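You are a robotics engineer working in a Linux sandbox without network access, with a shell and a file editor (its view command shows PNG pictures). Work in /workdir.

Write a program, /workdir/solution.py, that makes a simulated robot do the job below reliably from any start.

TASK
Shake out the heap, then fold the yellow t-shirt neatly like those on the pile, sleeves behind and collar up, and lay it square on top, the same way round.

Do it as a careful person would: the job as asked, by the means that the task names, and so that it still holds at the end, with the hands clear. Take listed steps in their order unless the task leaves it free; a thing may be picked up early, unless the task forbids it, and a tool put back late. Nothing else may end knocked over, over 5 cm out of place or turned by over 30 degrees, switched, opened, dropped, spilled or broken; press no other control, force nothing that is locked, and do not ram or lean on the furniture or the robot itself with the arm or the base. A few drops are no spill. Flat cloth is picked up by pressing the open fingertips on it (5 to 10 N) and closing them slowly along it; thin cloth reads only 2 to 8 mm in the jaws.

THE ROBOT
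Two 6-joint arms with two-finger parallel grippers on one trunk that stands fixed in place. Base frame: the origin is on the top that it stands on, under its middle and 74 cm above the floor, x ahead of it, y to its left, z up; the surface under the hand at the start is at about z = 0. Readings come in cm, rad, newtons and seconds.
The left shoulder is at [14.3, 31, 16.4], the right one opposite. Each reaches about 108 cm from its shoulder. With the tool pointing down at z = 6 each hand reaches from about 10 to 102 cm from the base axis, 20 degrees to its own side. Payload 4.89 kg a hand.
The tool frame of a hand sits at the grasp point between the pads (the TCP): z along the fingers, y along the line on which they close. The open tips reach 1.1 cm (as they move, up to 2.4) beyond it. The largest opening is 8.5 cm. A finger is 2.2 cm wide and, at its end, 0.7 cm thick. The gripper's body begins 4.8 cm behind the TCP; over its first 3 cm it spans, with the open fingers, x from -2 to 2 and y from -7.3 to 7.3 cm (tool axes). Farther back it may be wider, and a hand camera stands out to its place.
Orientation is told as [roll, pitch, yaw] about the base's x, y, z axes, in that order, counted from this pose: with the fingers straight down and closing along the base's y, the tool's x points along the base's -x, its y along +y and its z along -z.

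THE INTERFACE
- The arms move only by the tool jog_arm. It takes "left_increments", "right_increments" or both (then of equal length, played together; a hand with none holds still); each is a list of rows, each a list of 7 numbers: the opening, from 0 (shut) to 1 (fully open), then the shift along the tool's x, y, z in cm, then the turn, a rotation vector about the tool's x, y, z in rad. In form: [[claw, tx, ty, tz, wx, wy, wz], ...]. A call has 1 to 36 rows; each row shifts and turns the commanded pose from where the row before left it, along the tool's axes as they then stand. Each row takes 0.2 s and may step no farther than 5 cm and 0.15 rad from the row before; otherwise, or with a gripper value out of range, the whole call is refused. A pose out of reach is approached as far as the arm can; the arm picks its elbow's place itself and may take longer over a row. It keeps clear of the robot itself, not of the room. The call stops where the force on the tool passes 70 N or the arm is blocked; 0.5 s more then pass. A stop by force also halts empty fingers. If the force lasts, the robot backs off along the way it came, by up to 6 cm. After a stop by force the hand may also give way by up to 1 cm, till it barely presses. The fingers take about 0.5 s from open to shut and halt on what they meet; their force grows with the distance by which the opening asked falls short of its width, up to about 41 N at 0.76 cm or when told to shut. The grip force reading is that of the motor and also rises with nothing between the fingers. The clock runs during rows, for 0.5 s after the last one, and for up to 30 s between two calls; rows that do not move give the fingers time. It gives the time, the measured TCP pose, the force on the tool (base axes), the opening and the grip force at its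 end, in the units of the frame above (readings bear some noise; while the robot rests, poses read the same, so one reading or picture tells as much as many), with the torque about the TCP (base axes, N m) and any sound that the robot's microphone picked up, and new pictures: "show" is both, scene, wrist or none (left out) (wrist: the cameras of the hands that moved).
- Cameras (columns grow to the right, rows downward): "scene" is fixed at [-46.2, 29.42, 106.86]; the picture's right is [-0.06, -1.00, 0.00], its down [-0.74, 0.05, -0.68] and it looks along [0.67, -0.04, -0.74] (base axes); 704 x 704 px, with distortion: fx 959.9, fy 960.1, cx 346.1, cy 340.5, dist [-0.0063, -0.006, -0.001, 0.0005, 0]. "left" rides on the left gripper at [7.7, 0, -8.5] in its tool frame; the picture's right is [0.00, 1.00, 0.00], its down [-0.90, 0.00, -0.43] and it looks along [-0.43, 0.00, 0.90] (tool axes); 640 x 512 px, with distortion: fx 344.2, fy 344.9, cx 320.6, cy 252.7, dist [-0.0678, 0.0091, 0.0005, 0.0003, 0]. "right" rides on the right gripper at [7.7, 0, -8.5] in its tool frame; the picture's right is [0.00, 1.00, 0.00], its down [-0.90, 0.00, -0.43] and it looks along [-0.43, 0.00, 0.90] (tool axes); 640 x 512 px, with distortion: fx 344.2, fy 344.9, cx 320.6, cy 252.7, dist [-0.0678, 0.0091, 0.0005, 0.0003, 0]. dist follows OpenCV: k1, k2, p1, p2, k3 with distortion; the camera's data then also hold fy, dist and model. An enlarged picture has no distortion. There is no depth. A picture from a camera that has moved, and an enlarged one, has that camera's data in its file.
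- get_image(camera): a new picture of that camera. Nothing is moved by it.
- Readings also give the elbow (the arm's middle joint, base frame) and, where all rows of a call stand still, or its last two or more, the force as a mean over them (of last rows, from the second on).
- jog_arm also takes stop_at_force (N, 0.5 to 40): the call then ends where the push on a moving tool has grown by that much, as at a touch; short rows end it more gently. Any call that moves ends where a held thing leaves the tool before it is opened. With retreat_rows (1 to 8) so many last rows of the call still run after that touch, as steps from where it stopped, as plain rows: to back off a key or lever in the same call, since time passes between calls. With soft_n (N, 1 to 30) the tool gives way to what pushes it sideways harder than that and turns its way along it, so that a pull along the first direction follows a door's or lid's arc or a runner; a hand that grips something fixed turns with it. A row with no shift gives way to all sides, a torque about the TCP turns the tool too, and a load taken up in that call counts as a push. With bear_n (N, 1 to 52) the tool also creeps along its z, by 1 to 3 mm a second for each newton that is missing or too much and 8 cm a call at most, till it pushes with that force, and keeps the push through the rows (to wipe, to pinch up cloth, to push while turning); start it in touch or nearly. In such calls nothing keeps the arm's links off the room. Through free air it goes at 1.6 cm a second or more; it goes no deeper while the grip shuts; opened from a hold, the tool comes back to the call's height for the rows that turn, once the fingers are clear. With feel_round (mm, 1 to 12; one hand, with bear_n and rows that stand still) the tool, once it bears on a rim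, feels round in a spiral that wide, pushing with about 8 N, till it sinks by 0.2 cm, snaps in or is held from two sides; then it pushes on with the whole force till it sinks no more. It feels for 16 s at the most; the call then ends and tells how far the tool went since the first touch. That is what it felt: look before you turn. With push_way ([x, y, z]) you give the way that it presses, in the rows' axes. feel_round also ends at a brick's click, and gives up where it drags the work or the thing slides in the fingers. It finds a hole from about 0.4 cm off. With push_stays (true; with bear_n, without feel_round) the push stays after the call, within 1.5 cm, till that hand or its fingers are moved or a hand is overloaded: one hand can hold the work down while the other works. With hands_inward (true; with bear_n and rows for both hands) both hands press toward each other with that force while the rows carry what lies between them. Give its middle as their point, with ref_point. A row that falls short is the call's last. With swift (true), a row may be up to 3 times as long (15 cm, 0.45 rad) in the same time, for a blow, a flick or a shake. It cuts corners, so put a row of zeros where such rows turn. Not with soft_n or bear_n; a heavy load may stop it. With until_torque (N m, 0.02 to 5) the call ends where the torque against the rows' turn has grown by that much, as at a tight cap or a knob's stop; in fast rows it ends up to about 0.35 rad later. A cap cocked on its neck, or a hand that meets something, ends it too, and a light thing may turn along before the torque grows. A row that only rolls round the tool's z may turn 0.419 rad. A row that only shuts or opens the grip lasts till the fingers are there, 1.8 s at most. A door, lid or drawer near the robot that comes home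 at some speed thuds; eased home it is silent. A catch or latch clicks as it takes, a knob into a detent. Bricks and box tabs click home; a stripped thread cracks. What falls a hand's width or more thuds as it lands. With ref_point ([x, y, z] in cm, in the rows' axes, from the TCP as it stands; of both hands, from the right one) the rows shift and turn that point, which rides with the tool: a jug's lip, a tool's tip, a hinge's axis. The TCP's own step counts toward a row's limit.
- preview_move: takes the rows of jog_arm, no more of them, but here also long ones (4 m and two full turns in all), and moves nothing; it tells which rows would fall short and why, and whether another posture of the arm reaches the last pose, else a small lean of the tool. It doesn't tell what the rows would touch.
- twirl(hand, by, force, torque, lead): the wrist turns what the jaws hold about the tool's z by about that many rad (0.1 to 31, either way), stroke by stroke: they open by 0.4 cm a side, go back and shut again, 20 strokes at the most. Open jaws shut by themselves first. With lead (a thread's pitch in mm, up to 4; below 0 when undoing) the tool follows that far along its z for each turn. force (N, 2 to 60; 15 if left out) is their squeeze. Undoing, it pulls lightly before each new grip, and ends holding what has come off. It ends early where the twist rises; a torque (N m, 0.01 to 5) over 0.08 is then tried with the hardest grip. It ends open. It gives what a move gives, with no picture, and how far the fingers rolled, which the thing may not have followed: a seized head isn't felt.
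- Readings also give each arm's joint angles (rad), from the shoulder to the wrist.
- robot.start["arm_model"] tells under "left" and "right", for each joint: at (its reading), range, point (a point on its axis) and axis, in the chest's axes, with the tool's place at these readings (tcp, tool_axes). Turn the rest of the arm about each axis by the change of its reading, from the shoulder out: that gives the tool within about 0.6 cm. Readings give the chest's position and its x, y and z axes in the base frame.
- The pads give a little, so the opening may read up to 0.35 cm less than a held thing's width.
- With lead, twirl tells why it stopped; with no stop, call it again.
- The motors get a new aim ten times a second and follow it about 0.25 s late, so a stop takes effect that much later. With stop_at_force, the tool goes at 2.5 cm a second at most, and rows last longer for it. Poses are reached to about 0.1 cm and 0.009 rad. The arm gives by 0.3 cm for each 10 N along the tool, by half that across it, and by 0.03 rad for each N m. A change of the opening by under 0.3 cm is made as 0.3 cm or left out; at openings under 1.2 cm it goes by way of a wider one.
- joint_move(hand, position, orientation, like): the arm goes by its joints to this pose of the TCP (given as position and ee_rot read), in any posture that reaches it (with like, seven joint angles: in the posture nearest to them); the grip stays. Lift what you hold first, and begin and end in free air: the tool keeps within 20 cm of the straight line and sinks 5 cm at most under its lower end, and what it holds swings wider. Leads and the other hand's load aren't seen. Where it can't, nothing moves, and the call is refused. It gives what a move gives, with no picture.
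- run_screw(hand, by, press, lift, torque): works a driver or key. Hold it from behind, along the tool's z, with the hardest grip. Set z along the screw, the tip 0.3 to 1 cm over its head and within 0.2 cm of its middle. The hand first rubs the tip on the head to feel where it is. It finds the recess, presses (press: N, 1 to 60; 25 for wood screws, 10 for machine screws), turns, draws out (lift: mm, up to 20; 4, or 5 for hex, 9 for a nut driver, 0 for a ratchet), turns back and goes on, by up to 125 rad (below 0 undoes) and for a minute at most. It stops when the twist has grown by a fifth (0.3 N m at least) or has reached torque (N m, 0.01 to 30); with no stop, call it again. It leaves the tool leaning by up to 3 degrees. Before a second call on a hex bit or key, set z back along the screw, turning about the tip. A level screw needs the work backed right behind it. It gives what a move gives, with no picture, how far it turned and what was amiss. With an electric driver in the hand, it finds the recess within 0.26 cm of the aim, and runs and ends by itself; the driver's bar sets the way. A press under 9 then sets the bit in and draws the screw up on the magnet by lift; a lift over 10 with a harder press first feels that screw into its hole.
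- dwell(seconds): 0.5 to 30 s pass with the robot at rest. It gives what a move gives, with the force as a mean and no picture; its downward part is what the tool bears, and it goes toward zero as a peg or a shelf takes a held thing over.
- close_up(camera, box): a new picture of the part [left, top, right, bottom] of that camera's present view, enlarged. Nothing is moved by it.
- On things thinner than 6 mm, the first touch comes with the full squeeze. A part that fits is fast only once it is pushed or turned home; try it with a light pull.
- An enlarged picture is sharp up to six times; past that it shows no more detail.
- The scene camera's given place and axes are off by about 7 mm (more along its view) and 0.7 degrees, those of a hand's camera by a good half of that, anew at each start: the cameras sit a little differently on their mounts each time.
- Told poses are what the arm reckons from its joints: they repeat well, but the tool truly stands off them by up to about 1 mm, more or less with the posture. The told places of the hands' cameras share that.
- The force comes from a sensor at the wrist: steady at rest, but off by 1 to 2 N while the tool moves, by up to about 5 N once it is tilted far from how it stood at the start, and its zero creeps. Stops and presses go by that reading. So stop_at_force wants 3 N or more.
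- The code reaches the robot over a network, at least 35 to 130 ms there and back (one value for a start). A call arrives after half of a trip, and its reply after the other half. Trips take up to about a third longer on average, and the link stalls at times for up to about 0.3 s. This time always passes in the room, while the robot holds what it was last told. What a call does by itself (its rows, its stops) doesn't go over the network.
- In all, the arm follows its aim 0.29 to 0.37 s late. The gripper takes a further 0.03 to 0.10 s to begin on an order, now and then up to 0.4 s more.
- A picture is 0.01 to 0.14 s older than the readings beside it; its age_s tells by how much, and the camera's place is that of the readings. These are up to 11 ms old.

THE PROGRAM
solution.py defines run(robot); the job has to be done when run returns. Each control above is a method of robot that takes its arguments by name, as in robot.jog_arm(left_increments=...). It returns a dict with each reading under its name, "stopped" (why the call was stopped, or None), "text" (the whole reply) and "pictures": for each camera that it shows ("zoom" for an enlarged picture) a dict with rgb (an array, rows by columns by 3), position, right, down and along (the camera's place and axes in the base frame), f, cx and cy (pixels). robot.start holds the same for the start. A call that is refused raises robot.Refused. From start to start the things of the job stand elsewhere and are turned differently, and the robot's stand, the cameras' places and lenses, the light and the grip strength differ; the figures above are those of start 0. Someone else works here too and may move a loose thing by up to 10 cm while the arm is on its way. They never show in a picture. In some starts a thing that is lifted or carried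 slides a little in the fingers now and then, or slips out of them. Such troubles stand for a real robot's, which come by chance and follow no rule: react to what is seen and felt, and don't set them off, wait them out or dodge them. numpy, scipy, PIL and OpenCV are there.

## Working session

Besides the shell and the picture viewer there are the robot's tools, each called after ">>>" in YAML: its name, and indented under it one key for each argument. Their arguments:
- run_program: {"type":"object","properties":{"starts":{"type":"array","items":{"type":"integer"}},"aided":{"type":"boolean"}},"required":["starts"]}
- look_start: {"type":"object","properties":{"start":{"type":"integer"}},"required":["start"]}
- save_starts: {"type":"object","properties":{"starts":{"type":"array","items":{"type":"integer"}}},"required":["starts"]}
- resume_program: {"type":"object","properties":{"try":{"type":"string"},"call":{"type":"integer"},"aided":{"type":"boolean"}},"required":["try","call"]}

Start 0 reads:
time_s: 0.0
left_position: [48.5, 57.27, 33.91]
left_ee_rot: [0.0, 0.0, 0.0]
left_force: [0.0, 0.0, 0.0]
left_wrist_torque: [0.0, 0.0, 0.0]
left_width: 8.53
left_finger_force: 0.1
left_joint angles: [-0.646, -0.143, 0.0, 1.724, 1.58, 1.571, -0.646]
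left_elbow: [1.59, 37.8, 58.49]
right_position: [47.53, 0.52, 27.27]
right_ee_rot: [0.0, -0.002, 0.0]
right_force: [0.0, 0.0, 0.0]
right_wrist_torque: [0.0, 0.0, 0.0]
right_width: 8.53
right_finger_force: 0.1
right_joint angles: [0.569, 0.218, 0.0, 1.517, 1.737, 1.571, 0.571]
right_elbow: [13.4, -36.4, 57.87]
chest position: [0.0, -0.0, 16.41]
chest axes: [[1.0, 0.0, 0.0], [0.0, 1.0, 0.0], [0.0, 0.0, 1.0]]
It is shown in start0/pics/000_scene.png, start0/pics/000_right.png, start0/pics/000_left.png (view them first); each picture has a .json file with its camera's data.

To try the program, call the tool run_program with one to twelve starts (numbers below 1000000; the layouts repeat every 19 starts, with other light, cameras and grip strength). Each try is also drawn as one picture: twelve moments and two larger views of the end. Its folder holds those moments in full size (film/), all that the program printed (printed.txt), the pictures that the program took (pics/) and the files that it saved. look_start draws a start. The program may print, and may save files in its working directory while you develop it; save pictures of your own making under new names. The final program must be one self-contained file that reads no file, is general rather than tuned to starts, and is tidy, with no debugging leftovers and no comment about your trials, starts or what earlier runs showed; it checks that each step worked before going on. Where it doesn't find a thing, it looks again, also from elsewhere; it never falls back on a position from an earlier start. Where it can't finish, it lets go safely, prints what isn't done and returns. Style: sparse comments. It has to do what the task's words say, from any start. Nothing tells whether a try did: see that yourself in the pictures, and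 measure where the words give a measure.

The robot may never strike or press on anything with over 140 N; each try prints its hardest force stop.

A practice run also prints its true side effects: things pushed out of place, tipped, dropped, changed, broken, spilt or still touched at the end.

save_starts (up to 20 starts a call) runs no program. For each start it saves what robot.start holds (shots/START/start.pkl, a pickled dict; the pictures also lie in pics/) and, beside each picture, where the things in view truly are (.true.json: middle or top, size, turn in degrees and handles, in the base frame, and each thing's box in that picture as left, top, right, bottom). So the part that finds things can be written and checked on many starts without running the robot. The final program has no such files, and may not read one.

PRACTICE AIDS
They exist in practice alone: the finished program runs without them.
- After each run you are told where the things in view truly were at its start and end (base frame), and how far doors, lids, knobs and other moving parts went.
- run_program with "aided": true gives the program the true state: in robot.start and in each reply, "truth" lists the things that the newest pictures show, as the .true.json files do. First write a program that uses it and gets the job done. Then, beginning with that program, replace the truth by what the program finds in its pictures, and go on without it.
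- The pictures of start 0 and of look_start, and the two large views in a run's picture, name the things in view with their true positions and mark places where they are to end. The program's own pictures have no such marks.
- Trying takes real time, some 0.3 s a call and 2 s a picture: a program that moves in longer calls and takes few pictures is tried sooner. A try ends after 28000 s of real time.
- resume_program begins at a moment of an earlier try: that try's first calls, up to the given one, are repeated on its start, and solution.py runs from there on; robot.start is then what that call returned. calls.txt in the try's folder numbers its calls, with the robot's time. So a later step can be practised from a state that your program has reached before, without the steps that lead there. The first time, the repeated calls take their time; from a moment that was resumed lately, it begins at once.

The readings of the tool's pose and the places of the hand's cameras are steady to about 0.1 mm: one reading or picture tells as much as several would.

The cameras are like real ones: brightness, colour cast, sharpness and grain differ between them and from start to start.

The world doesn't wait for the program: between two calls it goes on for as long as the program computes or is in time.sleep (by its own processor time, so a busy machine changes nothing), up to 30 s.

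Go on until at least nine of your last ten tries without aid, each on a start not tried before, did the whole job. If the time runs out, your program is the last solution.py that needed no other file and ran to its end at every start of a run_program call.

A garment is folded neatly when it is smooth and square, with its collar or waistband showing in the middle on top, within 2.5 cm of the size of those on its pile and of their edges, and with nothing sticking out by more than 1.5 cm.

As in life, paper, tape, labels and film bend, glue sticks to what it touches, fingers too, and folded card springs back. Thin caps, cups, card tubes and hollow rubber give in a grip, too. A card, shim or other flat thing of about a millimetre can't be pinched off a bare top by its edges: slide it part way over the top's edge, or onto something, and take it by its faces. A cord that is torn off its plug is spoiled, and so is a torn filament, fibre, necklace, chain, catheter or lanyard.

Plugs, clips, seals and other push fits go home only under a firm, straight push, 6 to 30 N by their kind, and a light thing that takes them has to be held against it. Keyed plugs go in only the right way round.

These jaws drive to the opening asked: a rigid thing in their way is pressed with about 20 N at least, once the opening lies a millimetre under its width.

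```bash
cd /workdir; ls -laR . | head -50; cat start0/pics/*.json; nproc; free -g; python3 -V; pip list 2>/dev/null
```

```text
.:
total 16
drwxr-xr-x  4 agent agent 4096 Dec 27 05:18 .
drwxr-xr-x 22 root  root  4096 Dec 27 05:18 ..
drwxr-xr-x  2 agent agent 4096 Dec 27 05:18 pics
drwxr-xr-x  3 agent agent 4096 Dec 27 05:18 start0

./pics:
total 8
drwxr-xr-x 2 agent agent 4096 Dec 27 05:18 .
drwxr-xr-x 4 agent agent 4096 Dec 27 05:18 ..

./start0:
total 12
drwxr-xr-x 3 agent agent 4096 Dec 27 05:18 .
drwxr-xr-x 4 agent agent 4096 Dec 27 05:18 ..
drwxr-xr-x 2 agent agent 4096 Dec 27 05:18 pics

./start0/pics:
total 1372
drwxr-xr-x 2 agent agent   4096 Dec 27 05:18 .
drwxr-xr-x 3 agent agent   4096 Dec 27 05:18 ..
-rw-r--r-- 1 agent agent    272 Jan  1  1970 000_left.json
-rw-r--r-- 1 agent agent 405382 Jan  1  1970 000_left.png
-rw-r--r-- 1 agent agent    269 Jan  1  1970 000_right.json
-rw-r--r-- 1 agent agent 392250 Jan  1  1970 000_right.png
-rw-r--r-- 1 agent agent    275 Jan  1  1970 000_scene.json
-rw-r--r-- 1 agent agent 584662 Jan  1  1970 000_scene.png
{"position": [40.79, 57.34, 42.38], "right": [0.0013, 1.0, -0.0007], "down": [0.9022, -0.0009, 0.4315], "along": [0.4315, -0.0013, -0.9022], "f": 344.2, "cx": 320.6, "cy": 252.7, "fy": 344.9, "dist": [-0.0678, 0.0091, 0.0005, 0.0003, 0], "model": "radial", "age_s": 0.048}{"position": [39.8, 0.53, 35.6], "right": [0.0029, 1.0, -0.0004], "down": [0.9015, -0.0024, 0.4326], "along": [0.4326, -0.0015, -0.9015], "f": 344.2, "cx": 320.6, "cy": 252.7, "fy": 344.9, "dist": [-0.0678, 0.0091, 0.0005, 0.0003, 0], "model": "radial", "age_s": 0.024}{"position": [-46.2, 29.42, 106.86], "right": [-0.0644, -0.9979, 0.0], "down": [-0.7353, 0.0475, -0.6761], "along": [0.6746, -0.0436, -0.7369], "f": 959.9, "cx": 346.1, "cy": 340.5,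 "fy": 960.1, "dist": [-0.0063, -0.006, -0.001, 0.0005, 0], "model": "radial", "age_s": 0.092}2
               total        used        free      shared  buff/cache   available
Mem:               3           0           3           0           0           3
Swap:              0           0           0
Python 3.13.15
```

View /workdir/start0/pics/000_scene.png

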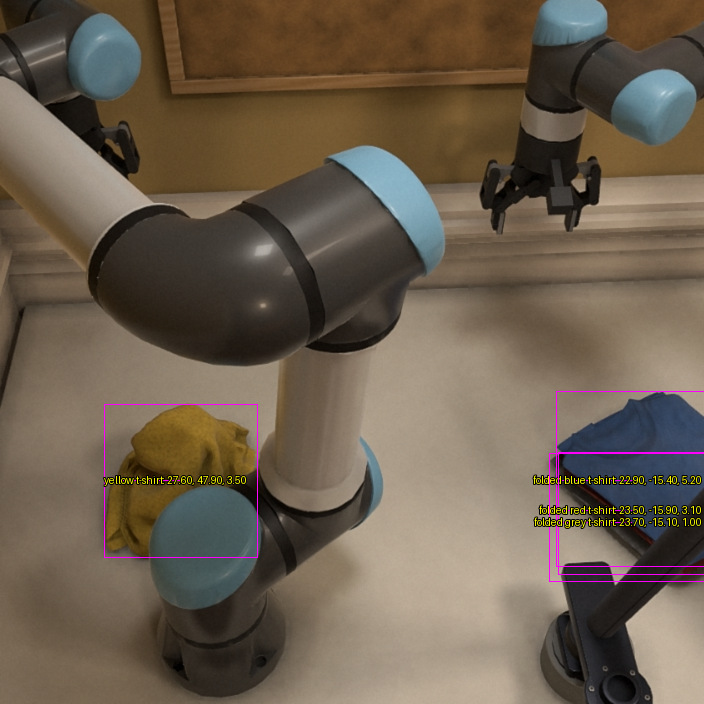

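View /workdir/start0/pics/000_right.png

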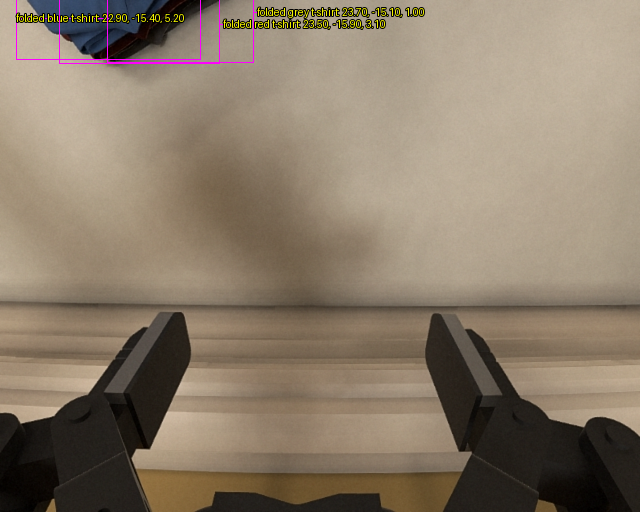

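View /workdir/start0/pics/000_left.png

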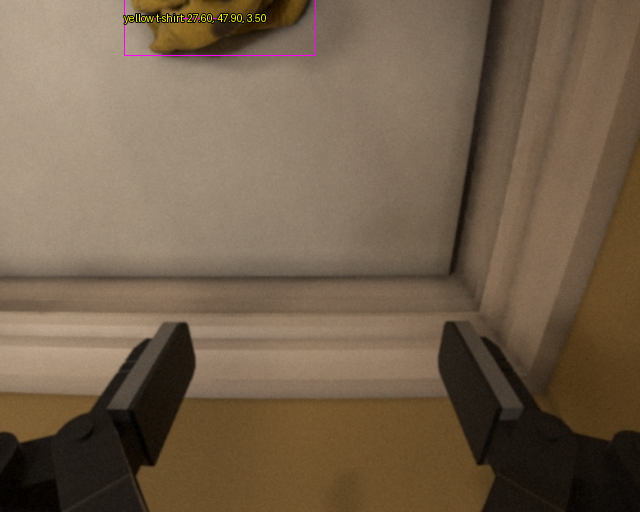

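>>> save_starts:
  starts: [0,1,2,3,4,5,6,7,8,9,10,11,12,13,14,15,16,17,18]

```text
shots/0: start.pkl, pics/000_scene.true.json, pics/000_right.true.json, pics/000_left.true.json
shots/1: start.pkl, pics/000_scene.true.json, pics/000_right.true.json, pics/000_left.true.json
shots/2: start.pkl, pics/000_scene.true.json, pics/000_right.true.json, pics/000_left.true.json
shots/3: start.pkl, pics/000_scene.true.json, pics/000_right.true.json, pics/000_left.true.json
shots/4: start.pkl, pics/000_scene.true.json, pics/000_right.true.json, pics/000_left.true.json
shots/5: start.pkl, pics/000_scene.true.json, pics/000_right.true.json, pics/000_left.true.json
shots/6: start.pkl, pics/000_scene.true.json, pics/000_right.true.json, pics/000_left.true.json
shots/7: start.pkl, pics/000_scene.true.json, pics/000_right.true.json, pics/000_left.true.json
shots/8: start.pkl, pics/000_scene.true.json, pics/000_right.true.json, pics/000_left.true.json
shots/9: start.pkl, pics/000_scene.true.json, pics/000_right.true.json, pics/000_left.true.json
shots/10: start.pkl, pics/000_scene.true.json, pics/000_right.true.json, pics/000_left.true.json
shots/11: start.pkl, pics/000_scene.true.json, pics/000_right.true.json, pics/000_left.true.json
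shots/12: start.pkl, pics/000_scene.true.json, pics/000_right.true.json, pics/000_left.true.json
shots/13: start.pkl, pics/000_scene.true.json, pics/000_right.true.json, pics/000_left.true.json
shots/14: start.pkl, pics/000_scene.true.json, pics/000_right.true.json, pics/000_left.true.json
shots/15: start.pkl, pics/000_scene.true.json, pics/000_right.true.json, pics/000_left.true.json
shots/16: start.pkl, pics/000_scene.true.json, pics/000_right.true.json, pics/000_left.true.json
shots/17: start.pkl, pics/000_scene.true.json, pics/000_right.true.json, pics/000_left.true.json
shots/18: start.pkl, pics/000_scene.true.json, pics/000_right.true.json, pics/000_left.true.json
```

```bash
cd /workdir; python3 -c "
import numpy, scipy, cv2, PIL; print(numpy.__version__, scipy.__version__, cv2.__version__, PIL.__version__)"; python3 -c "import torch" ; python3 -c "import matplotlib"; python3 -c "import sklearn"; python3 -c "import skimage"; which gcc g++ cc; df -h .
```

```text
2.3.5 1.16.1 4.12.0 12.3.0
Filesystem      Size  Used Avail Use% Mounted on
/dev/vda        252G  1.4G   80G   2% /Traceback (most recent call last):
  File "<string>", line 1, in <module>
    import torch
ModuleNotFoundError: No module named 'torch'
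Traceback (most recent call last):
  File "<string>", line 1, in <module>
    import matplotlib
ModuleNotFoundError: No module named 'matplotlib'
Traceback (most recent call last):
  File "<string>", line 1, in <module>
    import sklearn
ModuleNotFoundError: No module named 'sklearn'
Traceback (most recent call last):
  File "<string>", line 1, in <module>
    import skimage
ModuleNotFoundError: No module named 'skimage'
which: no gcc in (/usr/local/sbin:/usr/local/bin:/usr/sbin:/usr/bin:/sbin:/bin)
which: no g++ in (/usr/local/sbin:/usr/local/bin:/usr/sbin:/usr/bin:/sbin:/bin)
which: no cc in (/usr/local/sbin:/usr/local/bin:/usr/sbin:/usr/bin:/sbin:/bin)
```

```bash
cd /workdir; mkdir -p tools view; cat shots/0/pics/000_scene.true.json; echo; python3 -c "
import pickle,pprint
d=pickle.load(open('shots/0/start.pkl','rb'))
for k,v in d.items():
    if k=='pictures':
        for c,p in v.items(): print(c,{a:(b.shape if a=='rgb' else b) for a,b in p.items()})
    else: print(k,v)
"
cat > tools/mont.py <<'E'
import sys,cv2,numpy as np
def mont(files,out,cols=4,w=400,labels=None):
    ims=[]
    for i,f in enumerate(files):
        im=cv2.imread(f) if isinstance(f,str) else f
        s=w/im.shape[1]
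        im=cv2.resize(im,None,fx=s,fy=s,interpolation=cv2.INTER_AREA)
        lab=labels[i] if labels else (f[-28:] if isinstance(f,str) else str(i))
        cv2.putText(im,lab,(3,14),0,0.45,(0,0,0),3);cv2.putText(im,lab,(3,14),0,0.45,(255,255,255),1)
        ims.append(im)
    h=max(i.shape[0] for i in ims)
    rows=(len(ims)+cols-1)//cols
    M=np.zeros((rows*h,cols*w,3),np.uint8)
    for i,im in enumerate(ims):
        M[i//cols*h:i//cols*h+im.shape[0],i%cols*w:i%cols*w+im.shape[1]]=im[:,:w]
    cv2.imwrite(out,M)
if __name__=='__main__':
    mont(sys.argv[4:],sys.argv[1],int(sys.argv[2]),int(sys.argv[3]))
E
python3 tools/mont.py view/m.png 5 380 $(for i in $(seq 0 18); do echo shots/$i/pics/000_scene.png; done)
```

```text
{"time_s": 0.0, "things": [{"name": "yellow t-shirt", "centre": [27.6, 47.9, 3.5], "corners": [[18.2, 56.6, 0.4], [23.0, 38.6, 0.6], [36.5, 39.9, 0.7], [32.9, 55.6, 1.0]], "top_z": 12.8, "own_corners": [[19.7, 49.9, 0.2], [27.5, 50.3, 0.1], [27.3, 37.9, 0.1], [23.0, 56.2, 0.3]], "lies_open": 0.17, "neck": [35.7, 41.1, 0.2], "box": [104, 404, 257, 557]}, {"name": "folded blue t-shirt", "centre": [22.9, -15.4, 5.2], "size": [21.5, 24.4, 2.1], "yaw": -59.0, "tilt": 0, "foot_top_z": [4.1, 6.2], "box": [556, 391, 713, 566]}, {"name": "folded red t-shirt", "centre": [23.5, -15.9, 3.1], "size": [21.5, 24.4, 2.1], "yaw": -58.0, "tilt": 0, "foot_top_z": [1.9, 4.3], "box": [558, 452, 713, 574]}, {"name": "folded grey t-shirt", "centre": [23.7, -15.1, 1.0], "size": [21.5, 24.4, 2.1], "yaw": -61.0, "tilt": 0, "foot_top_z": [-0.2, 2.2], "box": [549, 453, 713, 581]}]}
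stopped None
text time_s: 0.0
left_position: [48.5, 57.27, 33.91]
left_ee_rot: [0.0, 0.0, 0.0]
left_force: [0.0, 0.0, 0.0]
left_wrist_torque: [0.0, 0.0, 0.0]
left_width: 8.53
left_finger_force: 0.1
left_joint angles: [-0.646, -0.143, 0.0, 1.724, 1.58, 1.571, -0.646]
left_elbow: [1.59, 37.8, 58.49]
right_position: [47.53, 0.52, 27.27]
right_ee_rot: [0.0, -0.002, 0.0]
right_force: [0.0, 0.0, 0.0]
right_wrist_torque: [0.0, 0.0, 0.0]
right_width: 8.53
right_finger_force: 0.1
right_joint angles: [0.569, 0.218, 0.0, 1.517, 1.737, 1.571, 0.571]
right_elbow: [13.4, -36.4, 57.87]
chest position: [0.0, -0.0, 16.41]
chest axes: [[1.0, 0.0, 0.0], [0.0, 1.0, 0.0], [0.0, 0.0, 1.0]]
time_s 0.0
left_position [48.5, 57.27, 33.91]
left_ee_rot [0.0, 0.0, 0.0]
left_force [0.0, 0.0, 0.0]
left_wrist_torque [0.0, 0.0, 0.0]
left_width 8.53
left_finger_force 0.1
left_joint angles [-0.646, -0.143, 0.0, 1.724, 1.58, 1.571, -0.646]
left_elbow [1.59, 37.8, 58.49]
right_position [47.53, 0.52, 27.27]
right_ee_rot [0.0, -0.002, 0.0]
right_force [0.0, 0.0, 0.0]
right_wrist_torque [0.0, 0.0, 0.0]
right_width 8.53
right_finger_force 0.1
right_joint angles [0.569, 0.218, 0.0, 1.517, 1.737, 1.571, 0.571]
right_elbow [13.4, -36.4, 57.87]
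chest position [0.0, -0.0, 16.41]
chest axes [[1.0, 0.0, 0.0], [0.0, 1.0, 0.0], [0.0, 0.0, 1.0]]
scene {'position': array([-46.2 ,  29.42, 106.86]), 'right': array([-0.0644, -0.9979,  0.    ]), 'down': array([-0.7353,  0.0475, -0.6761]), 'along': array([ 0.6746, -0.0436, -0.7369]), 'f': 959.9, 'cx': 346.1, 'cy': 340.5, 'fy': 960.1, 'dist': array([-0.0063, -0.006 , -0.001 ,  0.0005,  0.    ]), 'model': 'radial', 'age_s': 0.092, 'rgb': (704, 704, 3)}
right {'position': array([39.8 ,  0.53, 35.6 ]), 'right': array([ 2.9e-03,  1.0e+00, -4.0e-04]), 'down': array([ 0.9015, -0.0024,  0.4326]), 'along': array([ 0.4326, -0.0015, -0.9015]), 'f': 344.2, 'cx': 320.6, 'cy': 252.7, 'fy': 344.9, 'dist': array([-0.0678,  0.0091,  0.0005,  0.0003,  0.    ]), 'model': 'radial', 'age_s': 0.024, 'rgb': (512, 640, 3)}
left {'position': array([40.79, 57.34, 42.38]), 'right': array([ 1.3e-03,  1.0e+00, -7.0e-04]), 'down': array([ 9.022e-01, -9.000e-04,  4.315e-01]), 'along': array([ 0.4315, -0.0013, -0.9022]), 'f': 344.2, 'cx': 320.6, 'cy': 252.7, 'fy': 344.9, 'dist': array([-0.0678,  0.0091,  0.0005,  0.0003,  0.    ]), 'model': 'radial', 'age_s': 0.048, 'rgb': (512, 640, 3)}
arm_model {'left': {'at': [-0.64647, -0.14364, 0.0, 1.72351, 1.58022, 1.57097, -0.64595], 'range': [[-2.96706, 2.96706], [-1.65806, 1.95477], [0.0, 0.0], [0.03491, 2.86234], [-1.15192, 4.76475], [-2.96706, 2.96706], [-3.05433, 3.05433]], 'point': [[6.0, 42.0, 0.0], [14.31, 30.99, 0.0], [14.31, 30.99, 0.0], [1.57, 37.78, 42.07], [32.85, 61.39, 41.71], [40.5, 51.25, 41.71], [48.49, 57.28, 31.71]], 'axis': [[0.0, 0.0, -1.0], [-0.6024, 0.7982, 0.0], [0.0, 0.0, 0.0], [-0.6024, 0.7982, 0.0], [0.6024, -0.7982, 0.0], [0.7982, 0.6024, 0.0002], [-0.0001, -0.0002, 1.0]], 'slides': [False, False, False, False, False, False, False],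 'tcp': [48.49, 57.28, 17.5], 'tool_axes': [[-1.0, -0.0005, -0.0001], [-0.0005, 1.0, 0.0002], [0.0001, 0.0002, -1.0]]}, 'right': {'at': [0.56985, 0.21852, 0.0, 1.51739, 1.7373, 1.5708, 0.57072], 'range': [[-2.96706, 2.96706], [-1.65806, 1.95477], [0.0, 0.0], [0.03491, 2.86234], [-1.15192, 4.76475], [-2.96706, 2.96706], [-3.05433, 3.05433]], 'point': [[6.0, -42.0, 0.0], [-1.45, -30.38, 0.0], [-1.45, -30.38, 0.0], [13.38, -36.44, 41.49], [45.93, -15.58, 35.06], [39.08, -4.89, 35.06], [47.52, 0.52, 25.07]], 'axis': [[0.0, 0.0, 1.0], [-0.5395, 0.842, 0.0], [0.0, 0.0, 0.0], [-0.5395, 0.842, 0.0], [0.5395, -0.842, 0.0], [-0.842, -0.5395, -0.0015], [0.0013, 0.0008, -1.0]], 'slides': [False, False, False, False, False, False, False], 'tcp': [47.53, 0.53, 10.87], 'tool_axes': [[-1.0, 0.0008, -0.0013], [0.0008, 1.0, 0.0008], [0.0013, 0.0008, -1.0]]}}
```

View /workdir/view/m.png

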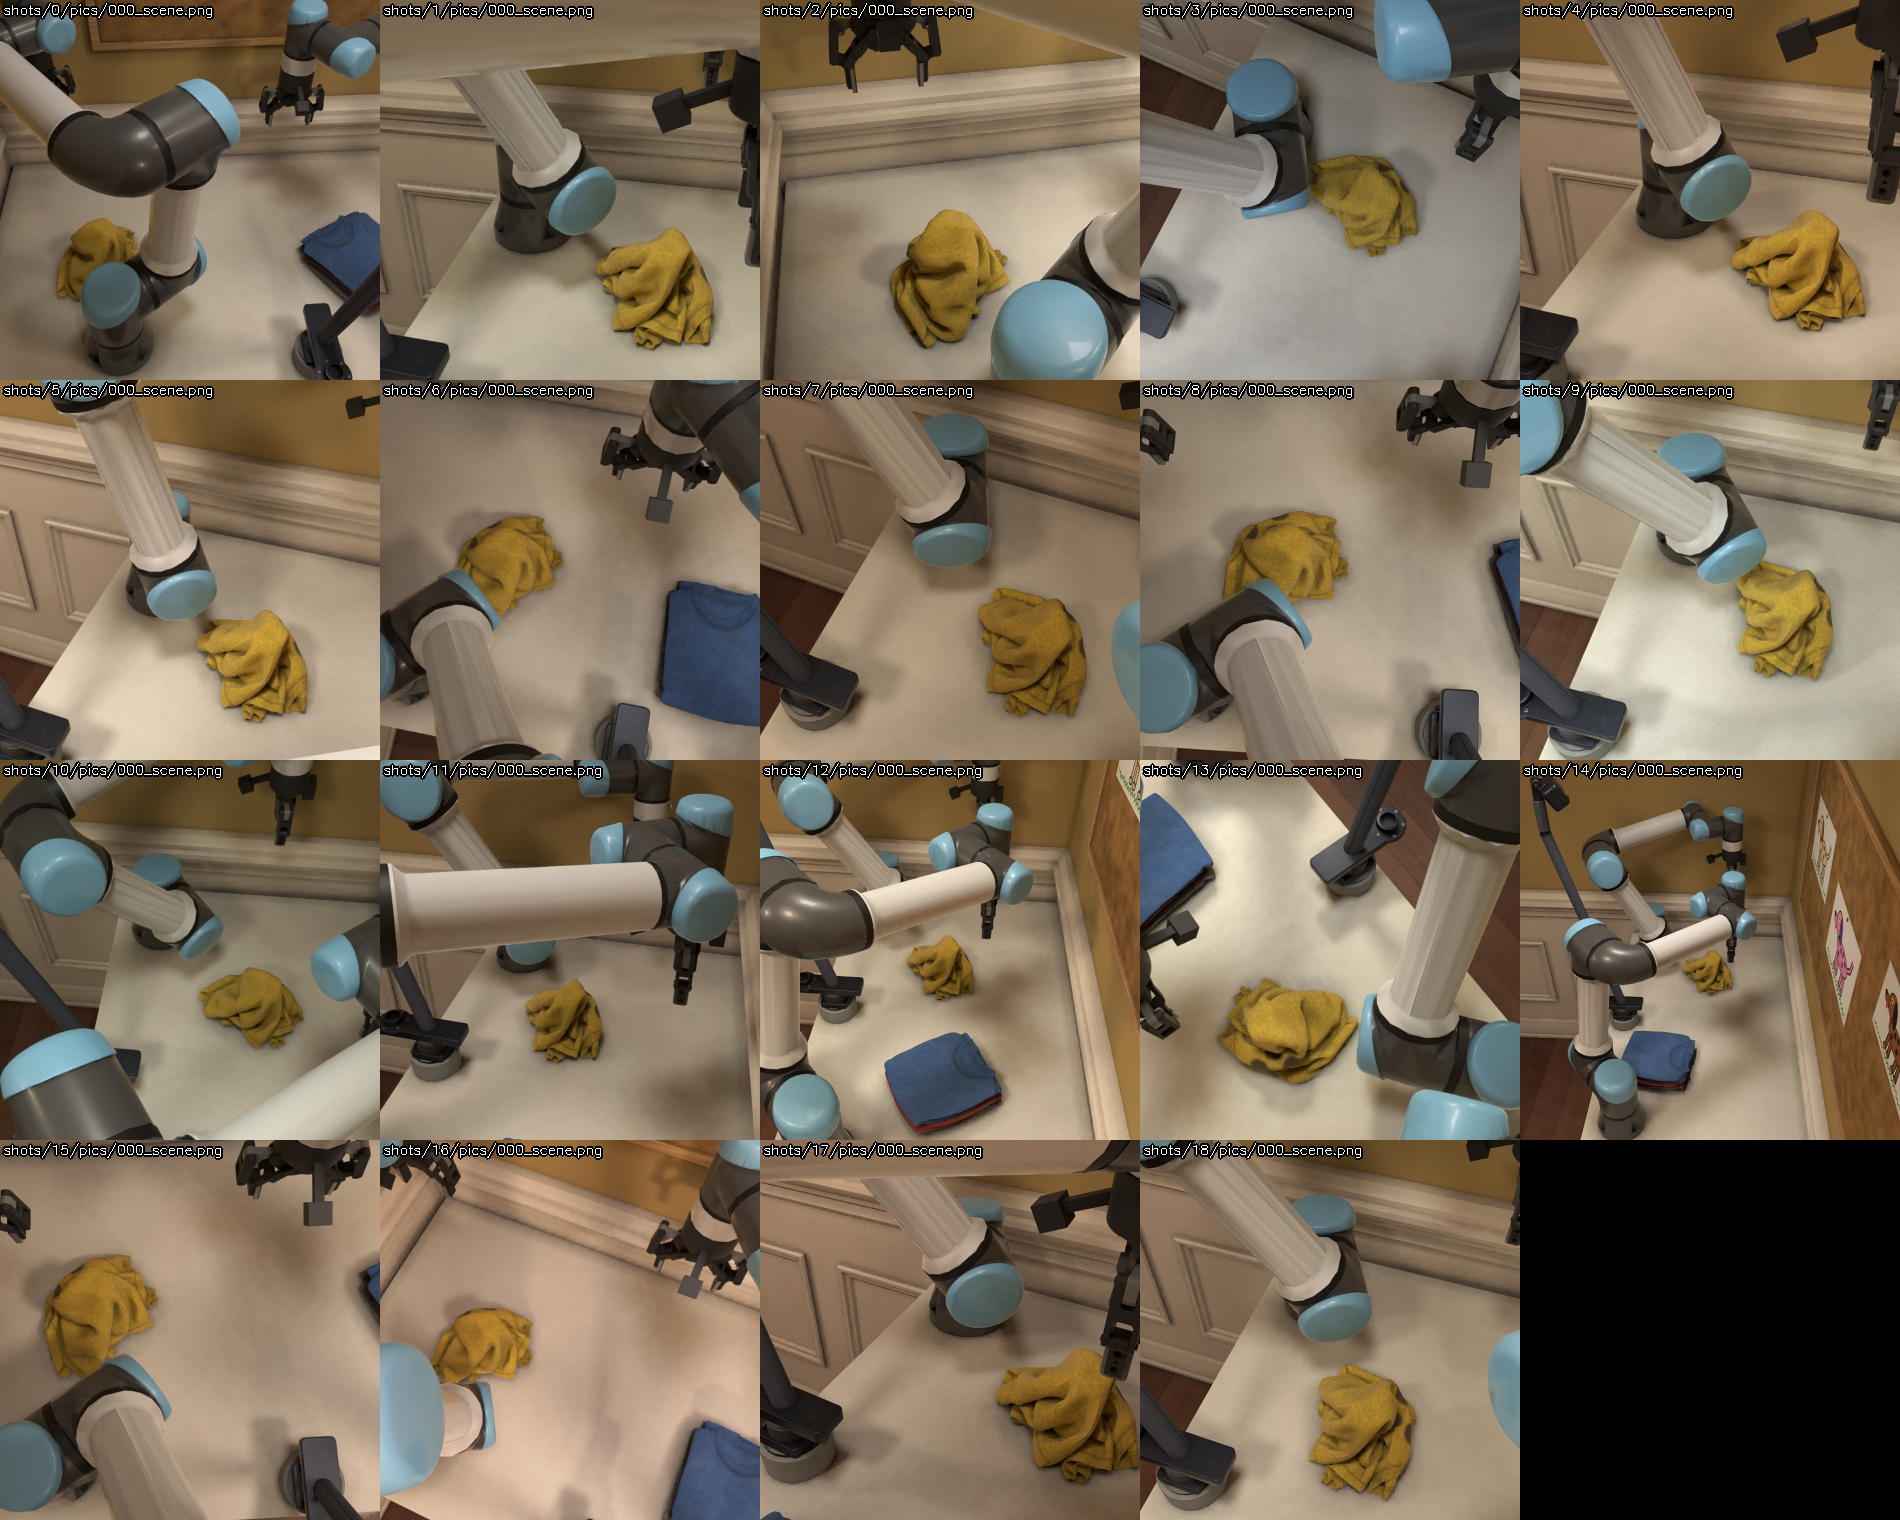

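```bash
cd /workdir; python3 -c "
import pickle,json,glob,numpy as np
for i in range(19):
    d=pickle.load(open(f'shots/{i}/start.pkl','rb'))
    th={}
    for c in ('scene','left','right'):
        for t in json.load(open(f'shots/{i}/pics/000_{c}.true.json'))['things']: th[t['name']]=t
    print(i,d['left_position'],d['right_position'],d['left_ee_rot'],d['right_ee_rot'],d['scene']['position'],d['scene']['f'], d['chest position'], d['arm_model']['left']['point'][0],d['arm_model']['right']['point'][0], d['left']['f'],d['right']['f'],d['left']['dist'], d['left']['rgb'].shape)
    for n,t in th.items():
        print('    ',{k:v for k,v in t.items() if k not in('box','corners')})
"
python3 tools/mont.py view/m.png 6 320 $(for i in $(seq 0 14); do echo shots/$i/pics/000_left.png shots/$i/pics/000_right.png; done)
```

```text
Traceback (most recent call last):
  File "<string>", line 8, in <module>
    print(i,d['left_position'],d['right_position'],d['left_ee_rot'],d['right_ee_rot'],d['scene']['position'],d['scene']['f'], d['chest position'], d['arm_model']['left']['point'][0],d['arm_model']['right']['point'][0], d['left']['f'],d['right']['f'],d['left']['dist'], d['left']['rgb'].shape)
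                                                                                      ~^^^^^^^^^
KeyError: 'scene'
```

View /workdir/view/m.png

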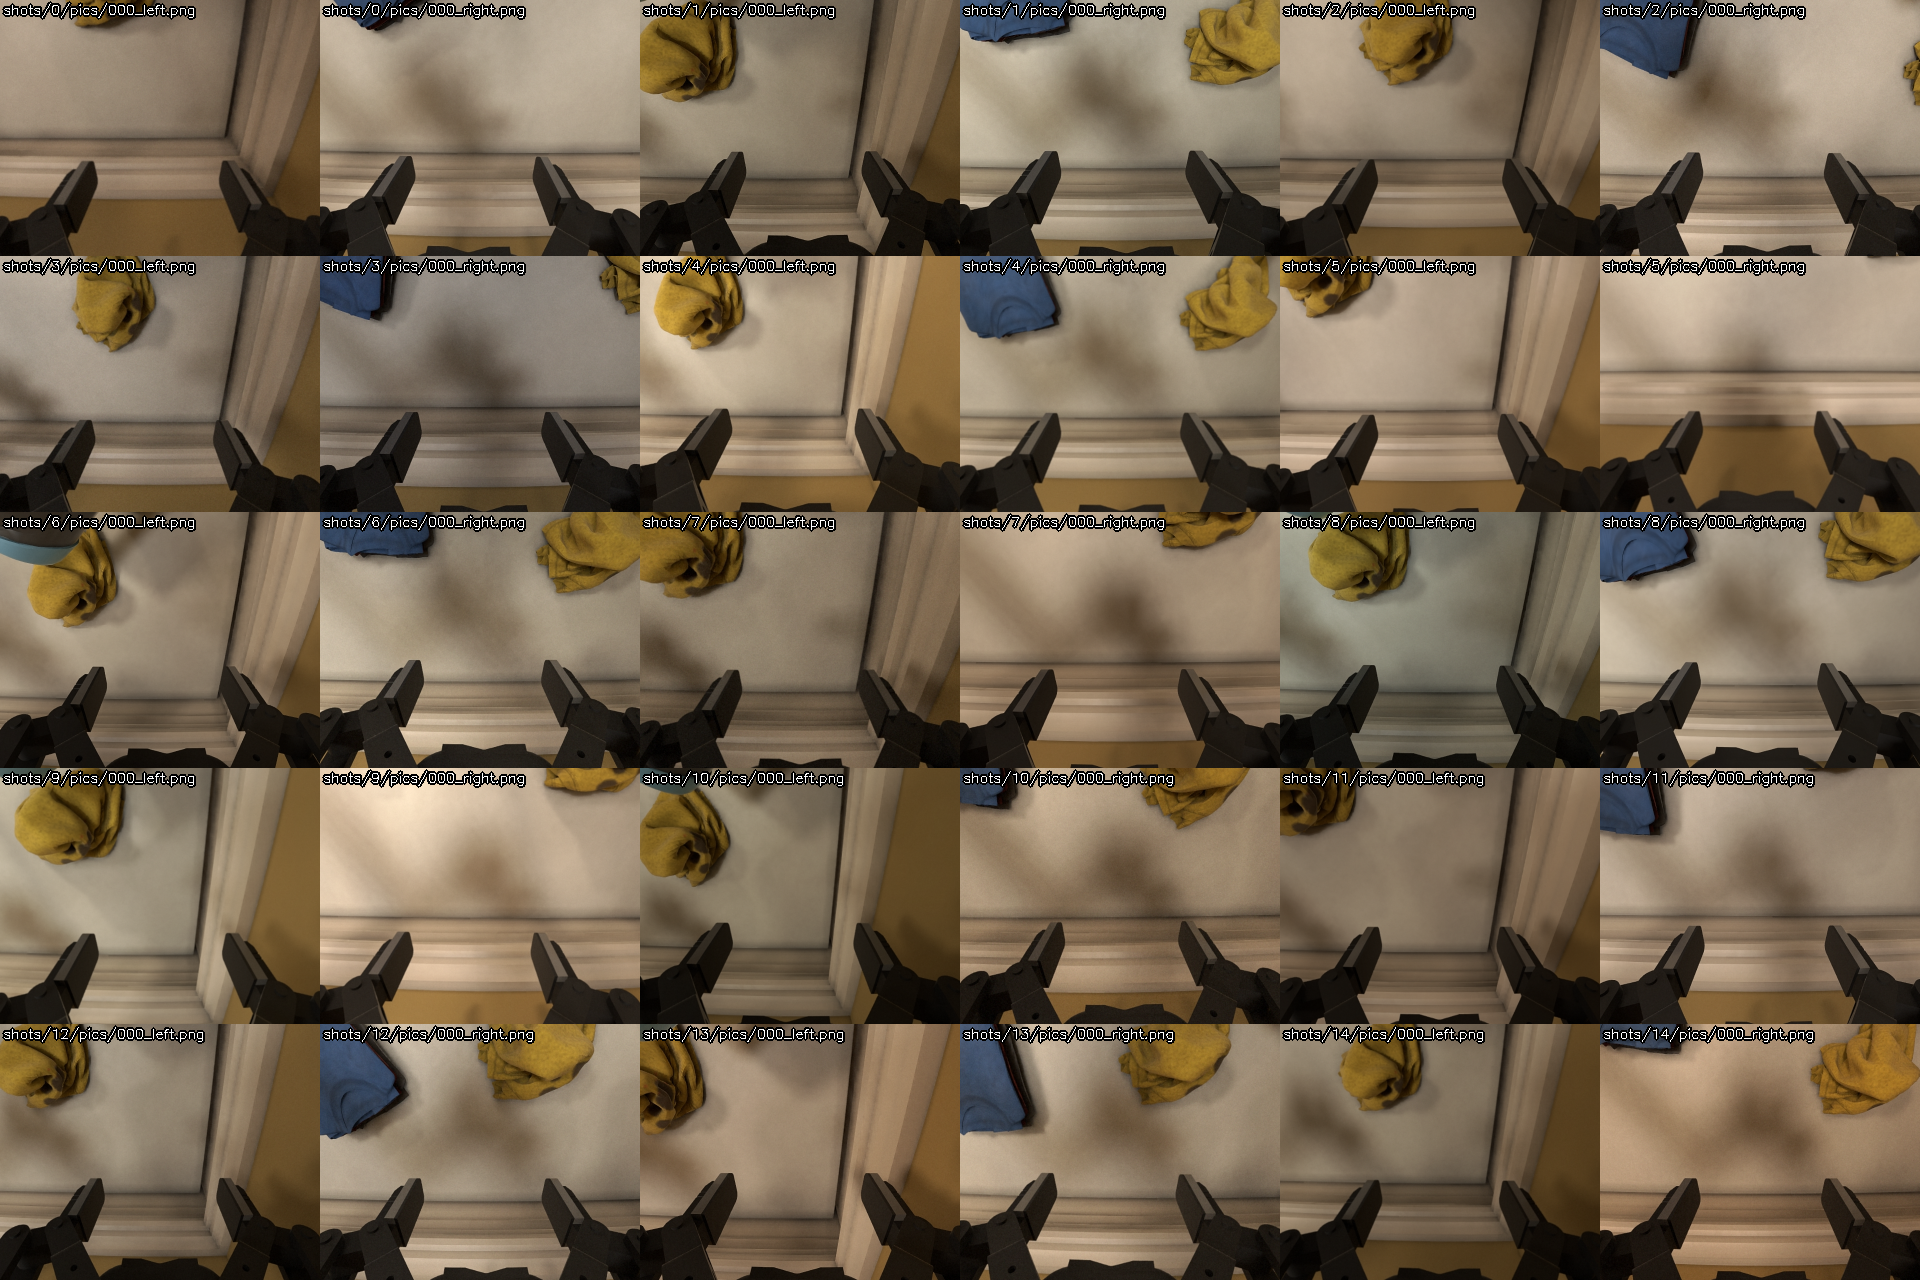

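```bash
cd /workdir; python3 -c "
import pickle,json,glob,numpy as np
for i in range(19):
    d=pickle.load(open(f'shots/{i}/start.pkl','rb'))
    th={}
    P=d['pictures']
    for c in ('scene','left','right'):
        for t in json.load(open(f'shots/{i}/pics/000_{c}.true.json'))['things']: th[t['name']]=t
    print(i,d['left_position'],d['right_position'],P['scene']['position'],P['scene']['f'], d['arm_model']['left']['point'][0],d['arm_model']['right']['point'][0], P['left']['f'],P['right']['f'], P['left']['position']-d['left_position'],P['left']['along'])
    for n,t in th.items():
        if 'yellow' in n or 'blue' in n: print('    ',{k:v for k,v in t.items() if k not in('box','corners','name')})
"

```

```text
0 [48.5, 57.27, 33.91] [47.53, 0.52, 27.27] [-46.2   29.42 106.86] 959.9 [6.0, 42.0, 0.0] [6.0, -42.0, 0.0] 344.2 344.2 [-7.71  0.07  8.47] [ 0.4315 -0.0013 -0.9022]
     {'centre': [27.6, 47.9, 3.5], 'top_z': 12.8, 'own_corners': [[19.7, 49.9, 0.2], [27.5, 50.3, 0.1], [27.3, 37.9, 0.1], [23.0, 56.2, 0.3]], 'lies_open': 0.17, 'neck': [35.7, 41.1, 0.2]}
     {'centre': [22.9, -15.4, 5.2], 'size': [21.5, 24.4, 2.1], 'yaw': -59.0, 'tilt': 0, 'foot_top_z': [4.1, 6.2]}
1 [35.74, 51.15, 30.12] [38.73, 3.22, 31.98] [ 30.85 -37.4   57.35] 959.9 [6.0, 42.0, 0.0] [6.0, -42.0, 0.0] 344.2 344.2 [-7.65  0.05  8.45] [ 0.4316  0.0015 -0.902 ]
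     {'centre': [30.3, 27.9, 3.5], 'top_z': 12.8, 'own_corners': [[22.6, 30.3, 0.2], [30.4, 30.2, 0.1], [29.4, 17.9, 0.1], [26.3, 36.4, 0.3]], 'lies_open': 0.17, 'neck': [38.0, 20.5, 0.2]}
     {'centre': [18.0, -17.6, 5.2], 'size': [21.5, 24.4, 2.1], 'yaw': -82.0, 'tilt': 0, 'foot_top_z': [4.1, 6.2]}
2 [41.73, 54.41, 33.13] [38.34, 6.48, 28.51] [-23.45  58.6   68.71] 959.9 [6.0, 42.0, 0.0] [6.0, -42.0, 0.0] 344.2 344.2 [-7.75 -0.07  8.46] [ 4.301e-01  5.000e-04 -9.027e-01]
     {'centre': [31.6, 47.7, 3.5], 'top_z': 12.8, 'own_corners': [[23.6, 47.1, 0.2], [30.9, 49.9, 0.1], [34.5, 38.2, 0.1], [24.7, 54.2, 0.3]], 'lies_open': 0.17, 'neck': [41.5, 43.8, 0.2]}
     {'centre': [22.6, -14.1, 5.2], 'size': [21.5, 24.4, 2.1], 'yaw': -117.0, 'tilt': 0, 'foot_top_z': [4.1, 6.2]}
3 [37.69, 46.06, 35.55] [47.27, 3.61, 28.31] [28.14 19.67 94.35] 878.8 [6.0, 42.0, 0.0] [6.0, -42.0, 0.0] 344.2 344.2 [-7.67 -0.06  8.47] [ 4.311e-01 -1.000e-04 -9.023e-01]
     {'centre': [29.4, 35.9, 3.5], 'top_z': 12.7, 'own_corners': [[21.8, 33.0, 0.2], [28.1, 37.8, 0.1], [34.9, 27.5, 0.1], [20.9, 40.1, 0.3]], 'lies_open': 0.17, 'neck': [40.0, 34.8, 0.2]}
     {'centre': [28.7, -20.3, 5.2], 'size': [21.5, 24.4, 2.1], 'yaw': -113.0, 'tilt': 0, 'foot_top_z': [4.1, 6.2]}
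4 [38.35, 52.19, 36.39] [38.67, 3.99, 36.09] [ 34.62 -37.93  57.48] 959.9 [6.0, 42.0, 0.0] [6.0, -42.0, 0.0] 344.2 344.2 [-7.69  0.03  8.46] [ 0.4291  0.0016 -0.9033]
     {'centre': [31.5, 29.6, 3.5], 'top_z': 12.8, 'own_corners': [[23.4, 29.2, 0.2], [30.8, 31.8, 0.1], [34.1, 19.9, 0.1], [24.7, 36.3, 0.3]], 'lies_open': 0.18, 'neck': [41.2, 25.3, 0.2]}
     {'centre': [25.8, -21.8, 5.2], 'size': [21.5, 24.4, 2.1], 'yaw': -78.0, 'tilt': 0, 'foot_top_z': [4.1, 6.2]}
5 [44.36, 50.82, 31.46] [56.12, 0.02, 31.67] [ 36.13 -32.68  76.5 ] 959.9 [6.0, 42.0, 0.0] [6.0, -42.0, 0.0] 344.2 344.2 [-7.62  0.08  8.46] [ 4.299e-01  1.000e-04 -9.028e-01]
     {'centre': [28.8, 28.5, 3.5], 'top_z': 12.8, 'own_corners': [[20.7, 28.9, 0.2], [28.3, 30.8, 0.1], [30.5, 18.7, 0.1], [22.6, 35.7, 0.3]], 'lies_open': 0.17, 'neck': [38.1, 23.4, 0.2]}
6 [30.58, 47.02, 32.62] [38.48, 5.14, 30.66] [12.51 12.48 90.41] 866.4 [6.0, 42.0, 0.0] [6.0, -42.0, 0.0] 344.2 344.2 [-7.73  0.03  8.45] [ 4.296e-01 -6.000e-04 -9.030e-01]
     {'centre': [27.6, 27.3, 3.5], 'top_z': 12.7, 'own_corners': [[19.6, 26.7, 0.2], [26.9, 29.5, 0.1], [30.6, 17.8, 0.1], [20.7, 33.8, 0.3]], 'lies_open': 0.17, 'neck': [37.5, 23.4, 0.2]}
     {'centre': [18.9, -14.4, 5.2], 'size': [21.5, 24.4, 2.1], 'yaw': -91.0, 'tilt': 0, 'foot_top_z': [4.1, 6.2]}
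7 [38.97, 40.34, 27.46] [47.34, 3.55, 28.69] [ 29.39 -20.43  80.35] 959.9 [6.0, 42.0, 0.0] [6.0, -42.0, 0.0] 344.2 344.2 [-7.62  0.03  8.47] [ 4.309e-01  1.000e-04 -9.024e-01]
     {'centre': [28.8, 20.2, 3.5], 'top_z': 12.8, 'own_corners': [[20.9, 22.0, 0.2], [28.7, 22.5, 0.1], [28.6, 10.1, 0.1], [24.1, 28.4, 0.3]], 'lies_open': 0.17, 'neck': [36.9, 13.4, 0.2]}
8 [33.58, 44.91, 32.02] [38.45, 5.93, 29.83] [12.35 19.28 89.85] 959.9 [6.0, 42.0, 0.0] [6.0, -42.0, 0.0] 344.2 344.2 [-7.72 -0.06  8.47] [ 4.308e-01  1.000e-04 -9.025e-01]
     {'centre': [26.0, 28.6, 3.5], 'top_z': 12.8, 'own_corners': [[18.2, 30.8, 0.2], [26.0, 30.9, 0.1], [25.4, 18.6, 0.1], [21.7, 37.0, 0.3]], 'lies_open': 0.17, 'neck': [33.9, 21.5, 0.2]}
     {'centre': [22.2, -19.1, 5.2], 'size': [21.5, 24.4, 2.1], 'yaw': -75.0, 'tilt': 0, 'foot_top_z': [4.1, 6.2]}
9 [33.31, 45.18, 31.39] [47.27, 4.61, 30.24] [ 24.66 -19.43  81.16] 959.9 [6.0, 42.0, 0.0] [6.0, -42.0, 0.0] 344.2 344.2 [-7.71  0.04  8.47] [ 4.306e-01 -3.000e-04 -9.025e-01]
     {'centre': [26.6, 27.2, 3.5], 'top_z': 12.7, 'own_corners': [[19.3, 30.6, 0.2], [27.0, 29.5, 0.1], [24.4, 17.4, 0.1], [23.7, 36.2, 0.3]], 'lies_open': 0.17, 'neck': [33.2, 18.9, 0.2]}
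10 [32.35, 45.86, 33.78] [47.11, 5.87, 28.88] [ 20.73 -39.2  109.32] 959.9 [6.0, 42.0, 0.0] [6.0, -42.0, 0.0] 344.2 344.2 [-7.62  0.01  8.47] [ 4.302e-01  5.000e-04 -9.028e-01]
     {'centre': [30.4, 20.0, 3.5], 'top_z': 12.8, 'own_corners': [[22.8, 17.1, 0.2], [29.1, 21.9, 0.1], [35.9, 11.6, 0.1], [21.9, 24.2, 0.3]], 'lies_open': 0.17, 'neck': [41.0, 18.9, 0.2]}
     {'centre': [24.9, -22.9, 5.2], 'size': [21.5, 24.4, 2.1], 'yaw': -99.0, 'tilt': 0, 'foot_top_z': [4.1, 6.2]}
11 [37.23, 41.99, 27.19] [47.44, 0.98, 29.48] [ 45.19 -67.93  81.52] 959.9 [6.0, 42.0, 0.0] [6.0, -42.0, 0.0] 344.2 344.2 [-7.65  0.03  8.46] [ 4.297e-01 -8.000e-04 -9.030e-01]
     {'centre': [23.6, 17.2, 3.5], 'top_z': 12.8, 'own_corners': [[15.8, 19.3, 0.2], [23.6, 19.5, 0.1], [23.1, 7.2, 0.1], [19.2, 25.6, 0.3]], 'lies_open': 0.18, 'neck': [31.5, 10.2, 0.2]}
     {'centre': [30.9, -27.8, 5.2], 'size': [21.5, 24.4, 2.1], 'yaw': -96.0, 'tilt': 0, 'foot_top_z': [4.1, 6.2]}
12 [36.05, 43.0, 34.42] [38.27, 6.35, 28.24] [ 34.86 -92.88 107.04] 959.9 [6.0, 42.0, 0.0] [6.0, -42.0, 0.0] 344.2 344.2 [-7.6  0.   8.5] [ 4.294e-01  1.000e-04 -9.031e-01]
     {'centre': [26.9, 17.0, 3.5], 'top_z': 12.8, 'own_corners': [[19.0, 18.5, 0.2], [26.8, 19.3, 0.1], [27.2, 7.0, 0.1], [21.9, 25.0, 0.3]], 'lies_open': 0.17, 'neck': [35.3, 10.5, 0.2]}
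     {'centre': [29.8, -22.2, 5.2], 'size': [21.5, 24.4, 2.1], 'yaw': -59.0, 'tilt': 0, 'foot_top_z': [4.1, 6.2]}
13 [32.21, 45.9, 27.35] [38.26, 6.72, 29.55] [27.83 28.51 93.14] 959.9 [6.0, 42.0, 0.0] [6.0, -42.0, 0.0] 344.2 344.2 [-7.75  0.04  8.44] [ 0.4296 -0.0011 -0.903 ]
     {'centre': [27.3, 17.5, 3.5], 'top_z': 12.8, 'own_corners': [[19.3, 17.4, 0.2], [26.7, 19.7, 0.1], [29.5, 7.7, 0.1], [20.8, 24.4, 0.3]], 'lies_open': 0.18, 'neck': [36.9, 12.8, 0.2]}
     {'centre': [31.5, -23.2, 5.2], 'size': [21.5, 24.4, 2.1], 'yaw': -86.0, 'tilt': 0, 'foot_top_z': [4.1, 6.2]}
14 [38.35, 40.92, 37.26] [38.57, 4.68, 31.85] [  34.91 -133.2   142.59] 959.9 [6.0, 42.0, 0.0] [6.0, -42.0, 0.0] 344.2 344.2 [-7.78  0.03  8.47] [ 0.4293 -0.0026 -0.9031]
     {'centre': [30.5, 26.7, 3.5], 'top_z': 12.8, 'own_corners': [[22.4, 27.7, 0.2], [30.2, 29.0, 0.1], [31.4, 16.7, 0.1], [24.9, 34.4, 0.3]], 'lies_open': 0.17, 'neck': [39.3, 20.8, 0.2]}
     {'centre': [14.9, -19.7, 5.2], 'size': [21.5, 24.4, 2.1], 'yaw': -96.0, 'tilt': 0, 'foot_top_z': [4.1, 6.2]}
15 [34.87, 43.95, 30.05] [38.58, 4.61, 30.79] [ 9.26 18.61 89.83] 959.9 [6.0, 42.0, 0.0] [6.0, -42.0, 0.0] 344.2 344.2 [-7.64  0.01  8.48] [ 0.4292 -0.0014 -0.9032]
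     {'centre': [30.9, 34.9, 3.5], 'top_z': 12.7, 'own_corners': [[22.9, 34.9, 0.2], [30.4, 37.1, 0.1], [33.0, 25.1, 0.1], [24.6, 41.9, 0.3]], 'lies_open': 0.17, 'neck': [40.4, 30.1, 0.2]}
     {'centre': [27.5, -25.4, 5.2], 'size': [21.5, 24.4, 2.1], 'yaw': -69.0, 'tilt': 0, 'foot_top_z': [4.1, 6.2]}
16 [48.52, 52.34, 28.58] [47.39, 2.62, 31.77] [ 9.03  8.   92.68] 788.9 [6.0, 42.0, 0.0] [6.0, -42.0, 0.0] 344.2 344.2 [-7.64 -0.03  8.47] [ 4.299e-01  9.000e-04 -9.029e-01]
     {'centre': [30.7, 36.9, 3.5], 'top_z': 12.8, 'own_corners': [[22.7, 38.3, 0.2], [30.5, 39.2, 0.1], [31.2, 26.9, 0.1], [25.5, 44.9, 0.3]], 'lies_open': 0.17, 'neck': [39.3, 30.7, 0.2]}
     {'centre': [21.5, -21.6, 5.2], 'size': [21.5, 24.4, 2.1], 'yaw': -94.0, 'tilt': 0, 'foot_top_z': [4.1, 6.2]}
17 [34.18, 44.44, 28.37] [38.33, 6.41, 30.93] [ 41.24 -32.47  59.19] 959.9 [6.0, 42.0, 0.0] [6.0, -42.0, 0.0] 344.2 344.2 [-7.75  0.04  8.51] [ 4.302e-01 -9.000e-04 -9.027e-01]
     {'centre': [31.5, 23.7, 3.5], 'top_z': 12.8, 'own_corners': [[23.6, 22.3, 0.2], [30.6, 25.8, 0.1], [35.3, 14.4, 0.1], [24.0, 29.5, 0.3]], 'lies_open': 0.17, 'neck': [41.7, 20.6, 0.2]}
     {'centre': [15.7, -21.4, 5.2], 'size': [21.5, 24.4, 2.1], 'yaw': -99.0, 'tilt': 0, 'foot_top_z': [4.1, 6.2]}
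18 [36.65, 42.42, 28.78] [47.31, 3.48, 28.14] [ 29.55 -23.69  77.66] 959.9 [6.0, 42.0, 0.0] [6.0, -42.0, 0.0] 344.2 344.2 [-7.78 -0.01  8.46] [ 0.4319 -0.0013 -0.9019]
     {'centre': [22.3, 16.6, 3.5], 'top_z': 12.8, 'own_corners': [[15.1, 20.2, 0.2], [22.8, 18.8, 0.1], [19.8, 6.9, 0.1], [19.7, 25.7, 0.3]], 'lies_open': 0.17, 'neck': [28.6, 8.1, 0.2]}
     {'centre': [25.6, -21.0, 5.2], 'size': [21.5, 24.4, 2.1], 'yaw': -66.0, 'tilt': 0, 'foot_top_z': [4.1, 6.2]}
```

>>> look_start:
  start: 14

```text
time_s: 0.0
left_position: [38.35, 40.92, 37.26]
left_ee_rot: [0.0, 0.002, -0.002]
left_force: [0.0, 0.0, 0.0]
left_wrist_torque: [0.0, 0.0, 0.0]
left_width: 8.51
left_finger_force: 0.0
left_joint angles: [-0.394, -0.466, 0.0, 1.854, 1.388, 1.571, -0.396]
left_elbow: [-11.39, 34.01, 54.4]
right_position: [38.57, 4.68, 31.85]
right_ee_rot: [0.0, 0.0, 0.0]
right_force: [0.0, 0.0, 0.0]
right_wrist_torque: [0.0, 0.0, 0.0]
right_width: 8.51
right_finger_force: 0.1
right_joint angles: [0.724, 0.147, 0.0, 1.485, 1.632, 1.571, 0.724]
right_elbow: [10.19, -37.41, 58.39]
chest position: [-0.01, -0.01, 16.39]
chest axes: [[1.0, 0.0, 0.0], [0.0, 1.0, 0.0], [0.0, 0.0, 1.0]]
pictures: runs/002_start14/pics/000_scene.png, runs/002_start14/pics/000_right.png, runs/002_start14/pics/000_left.png
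```

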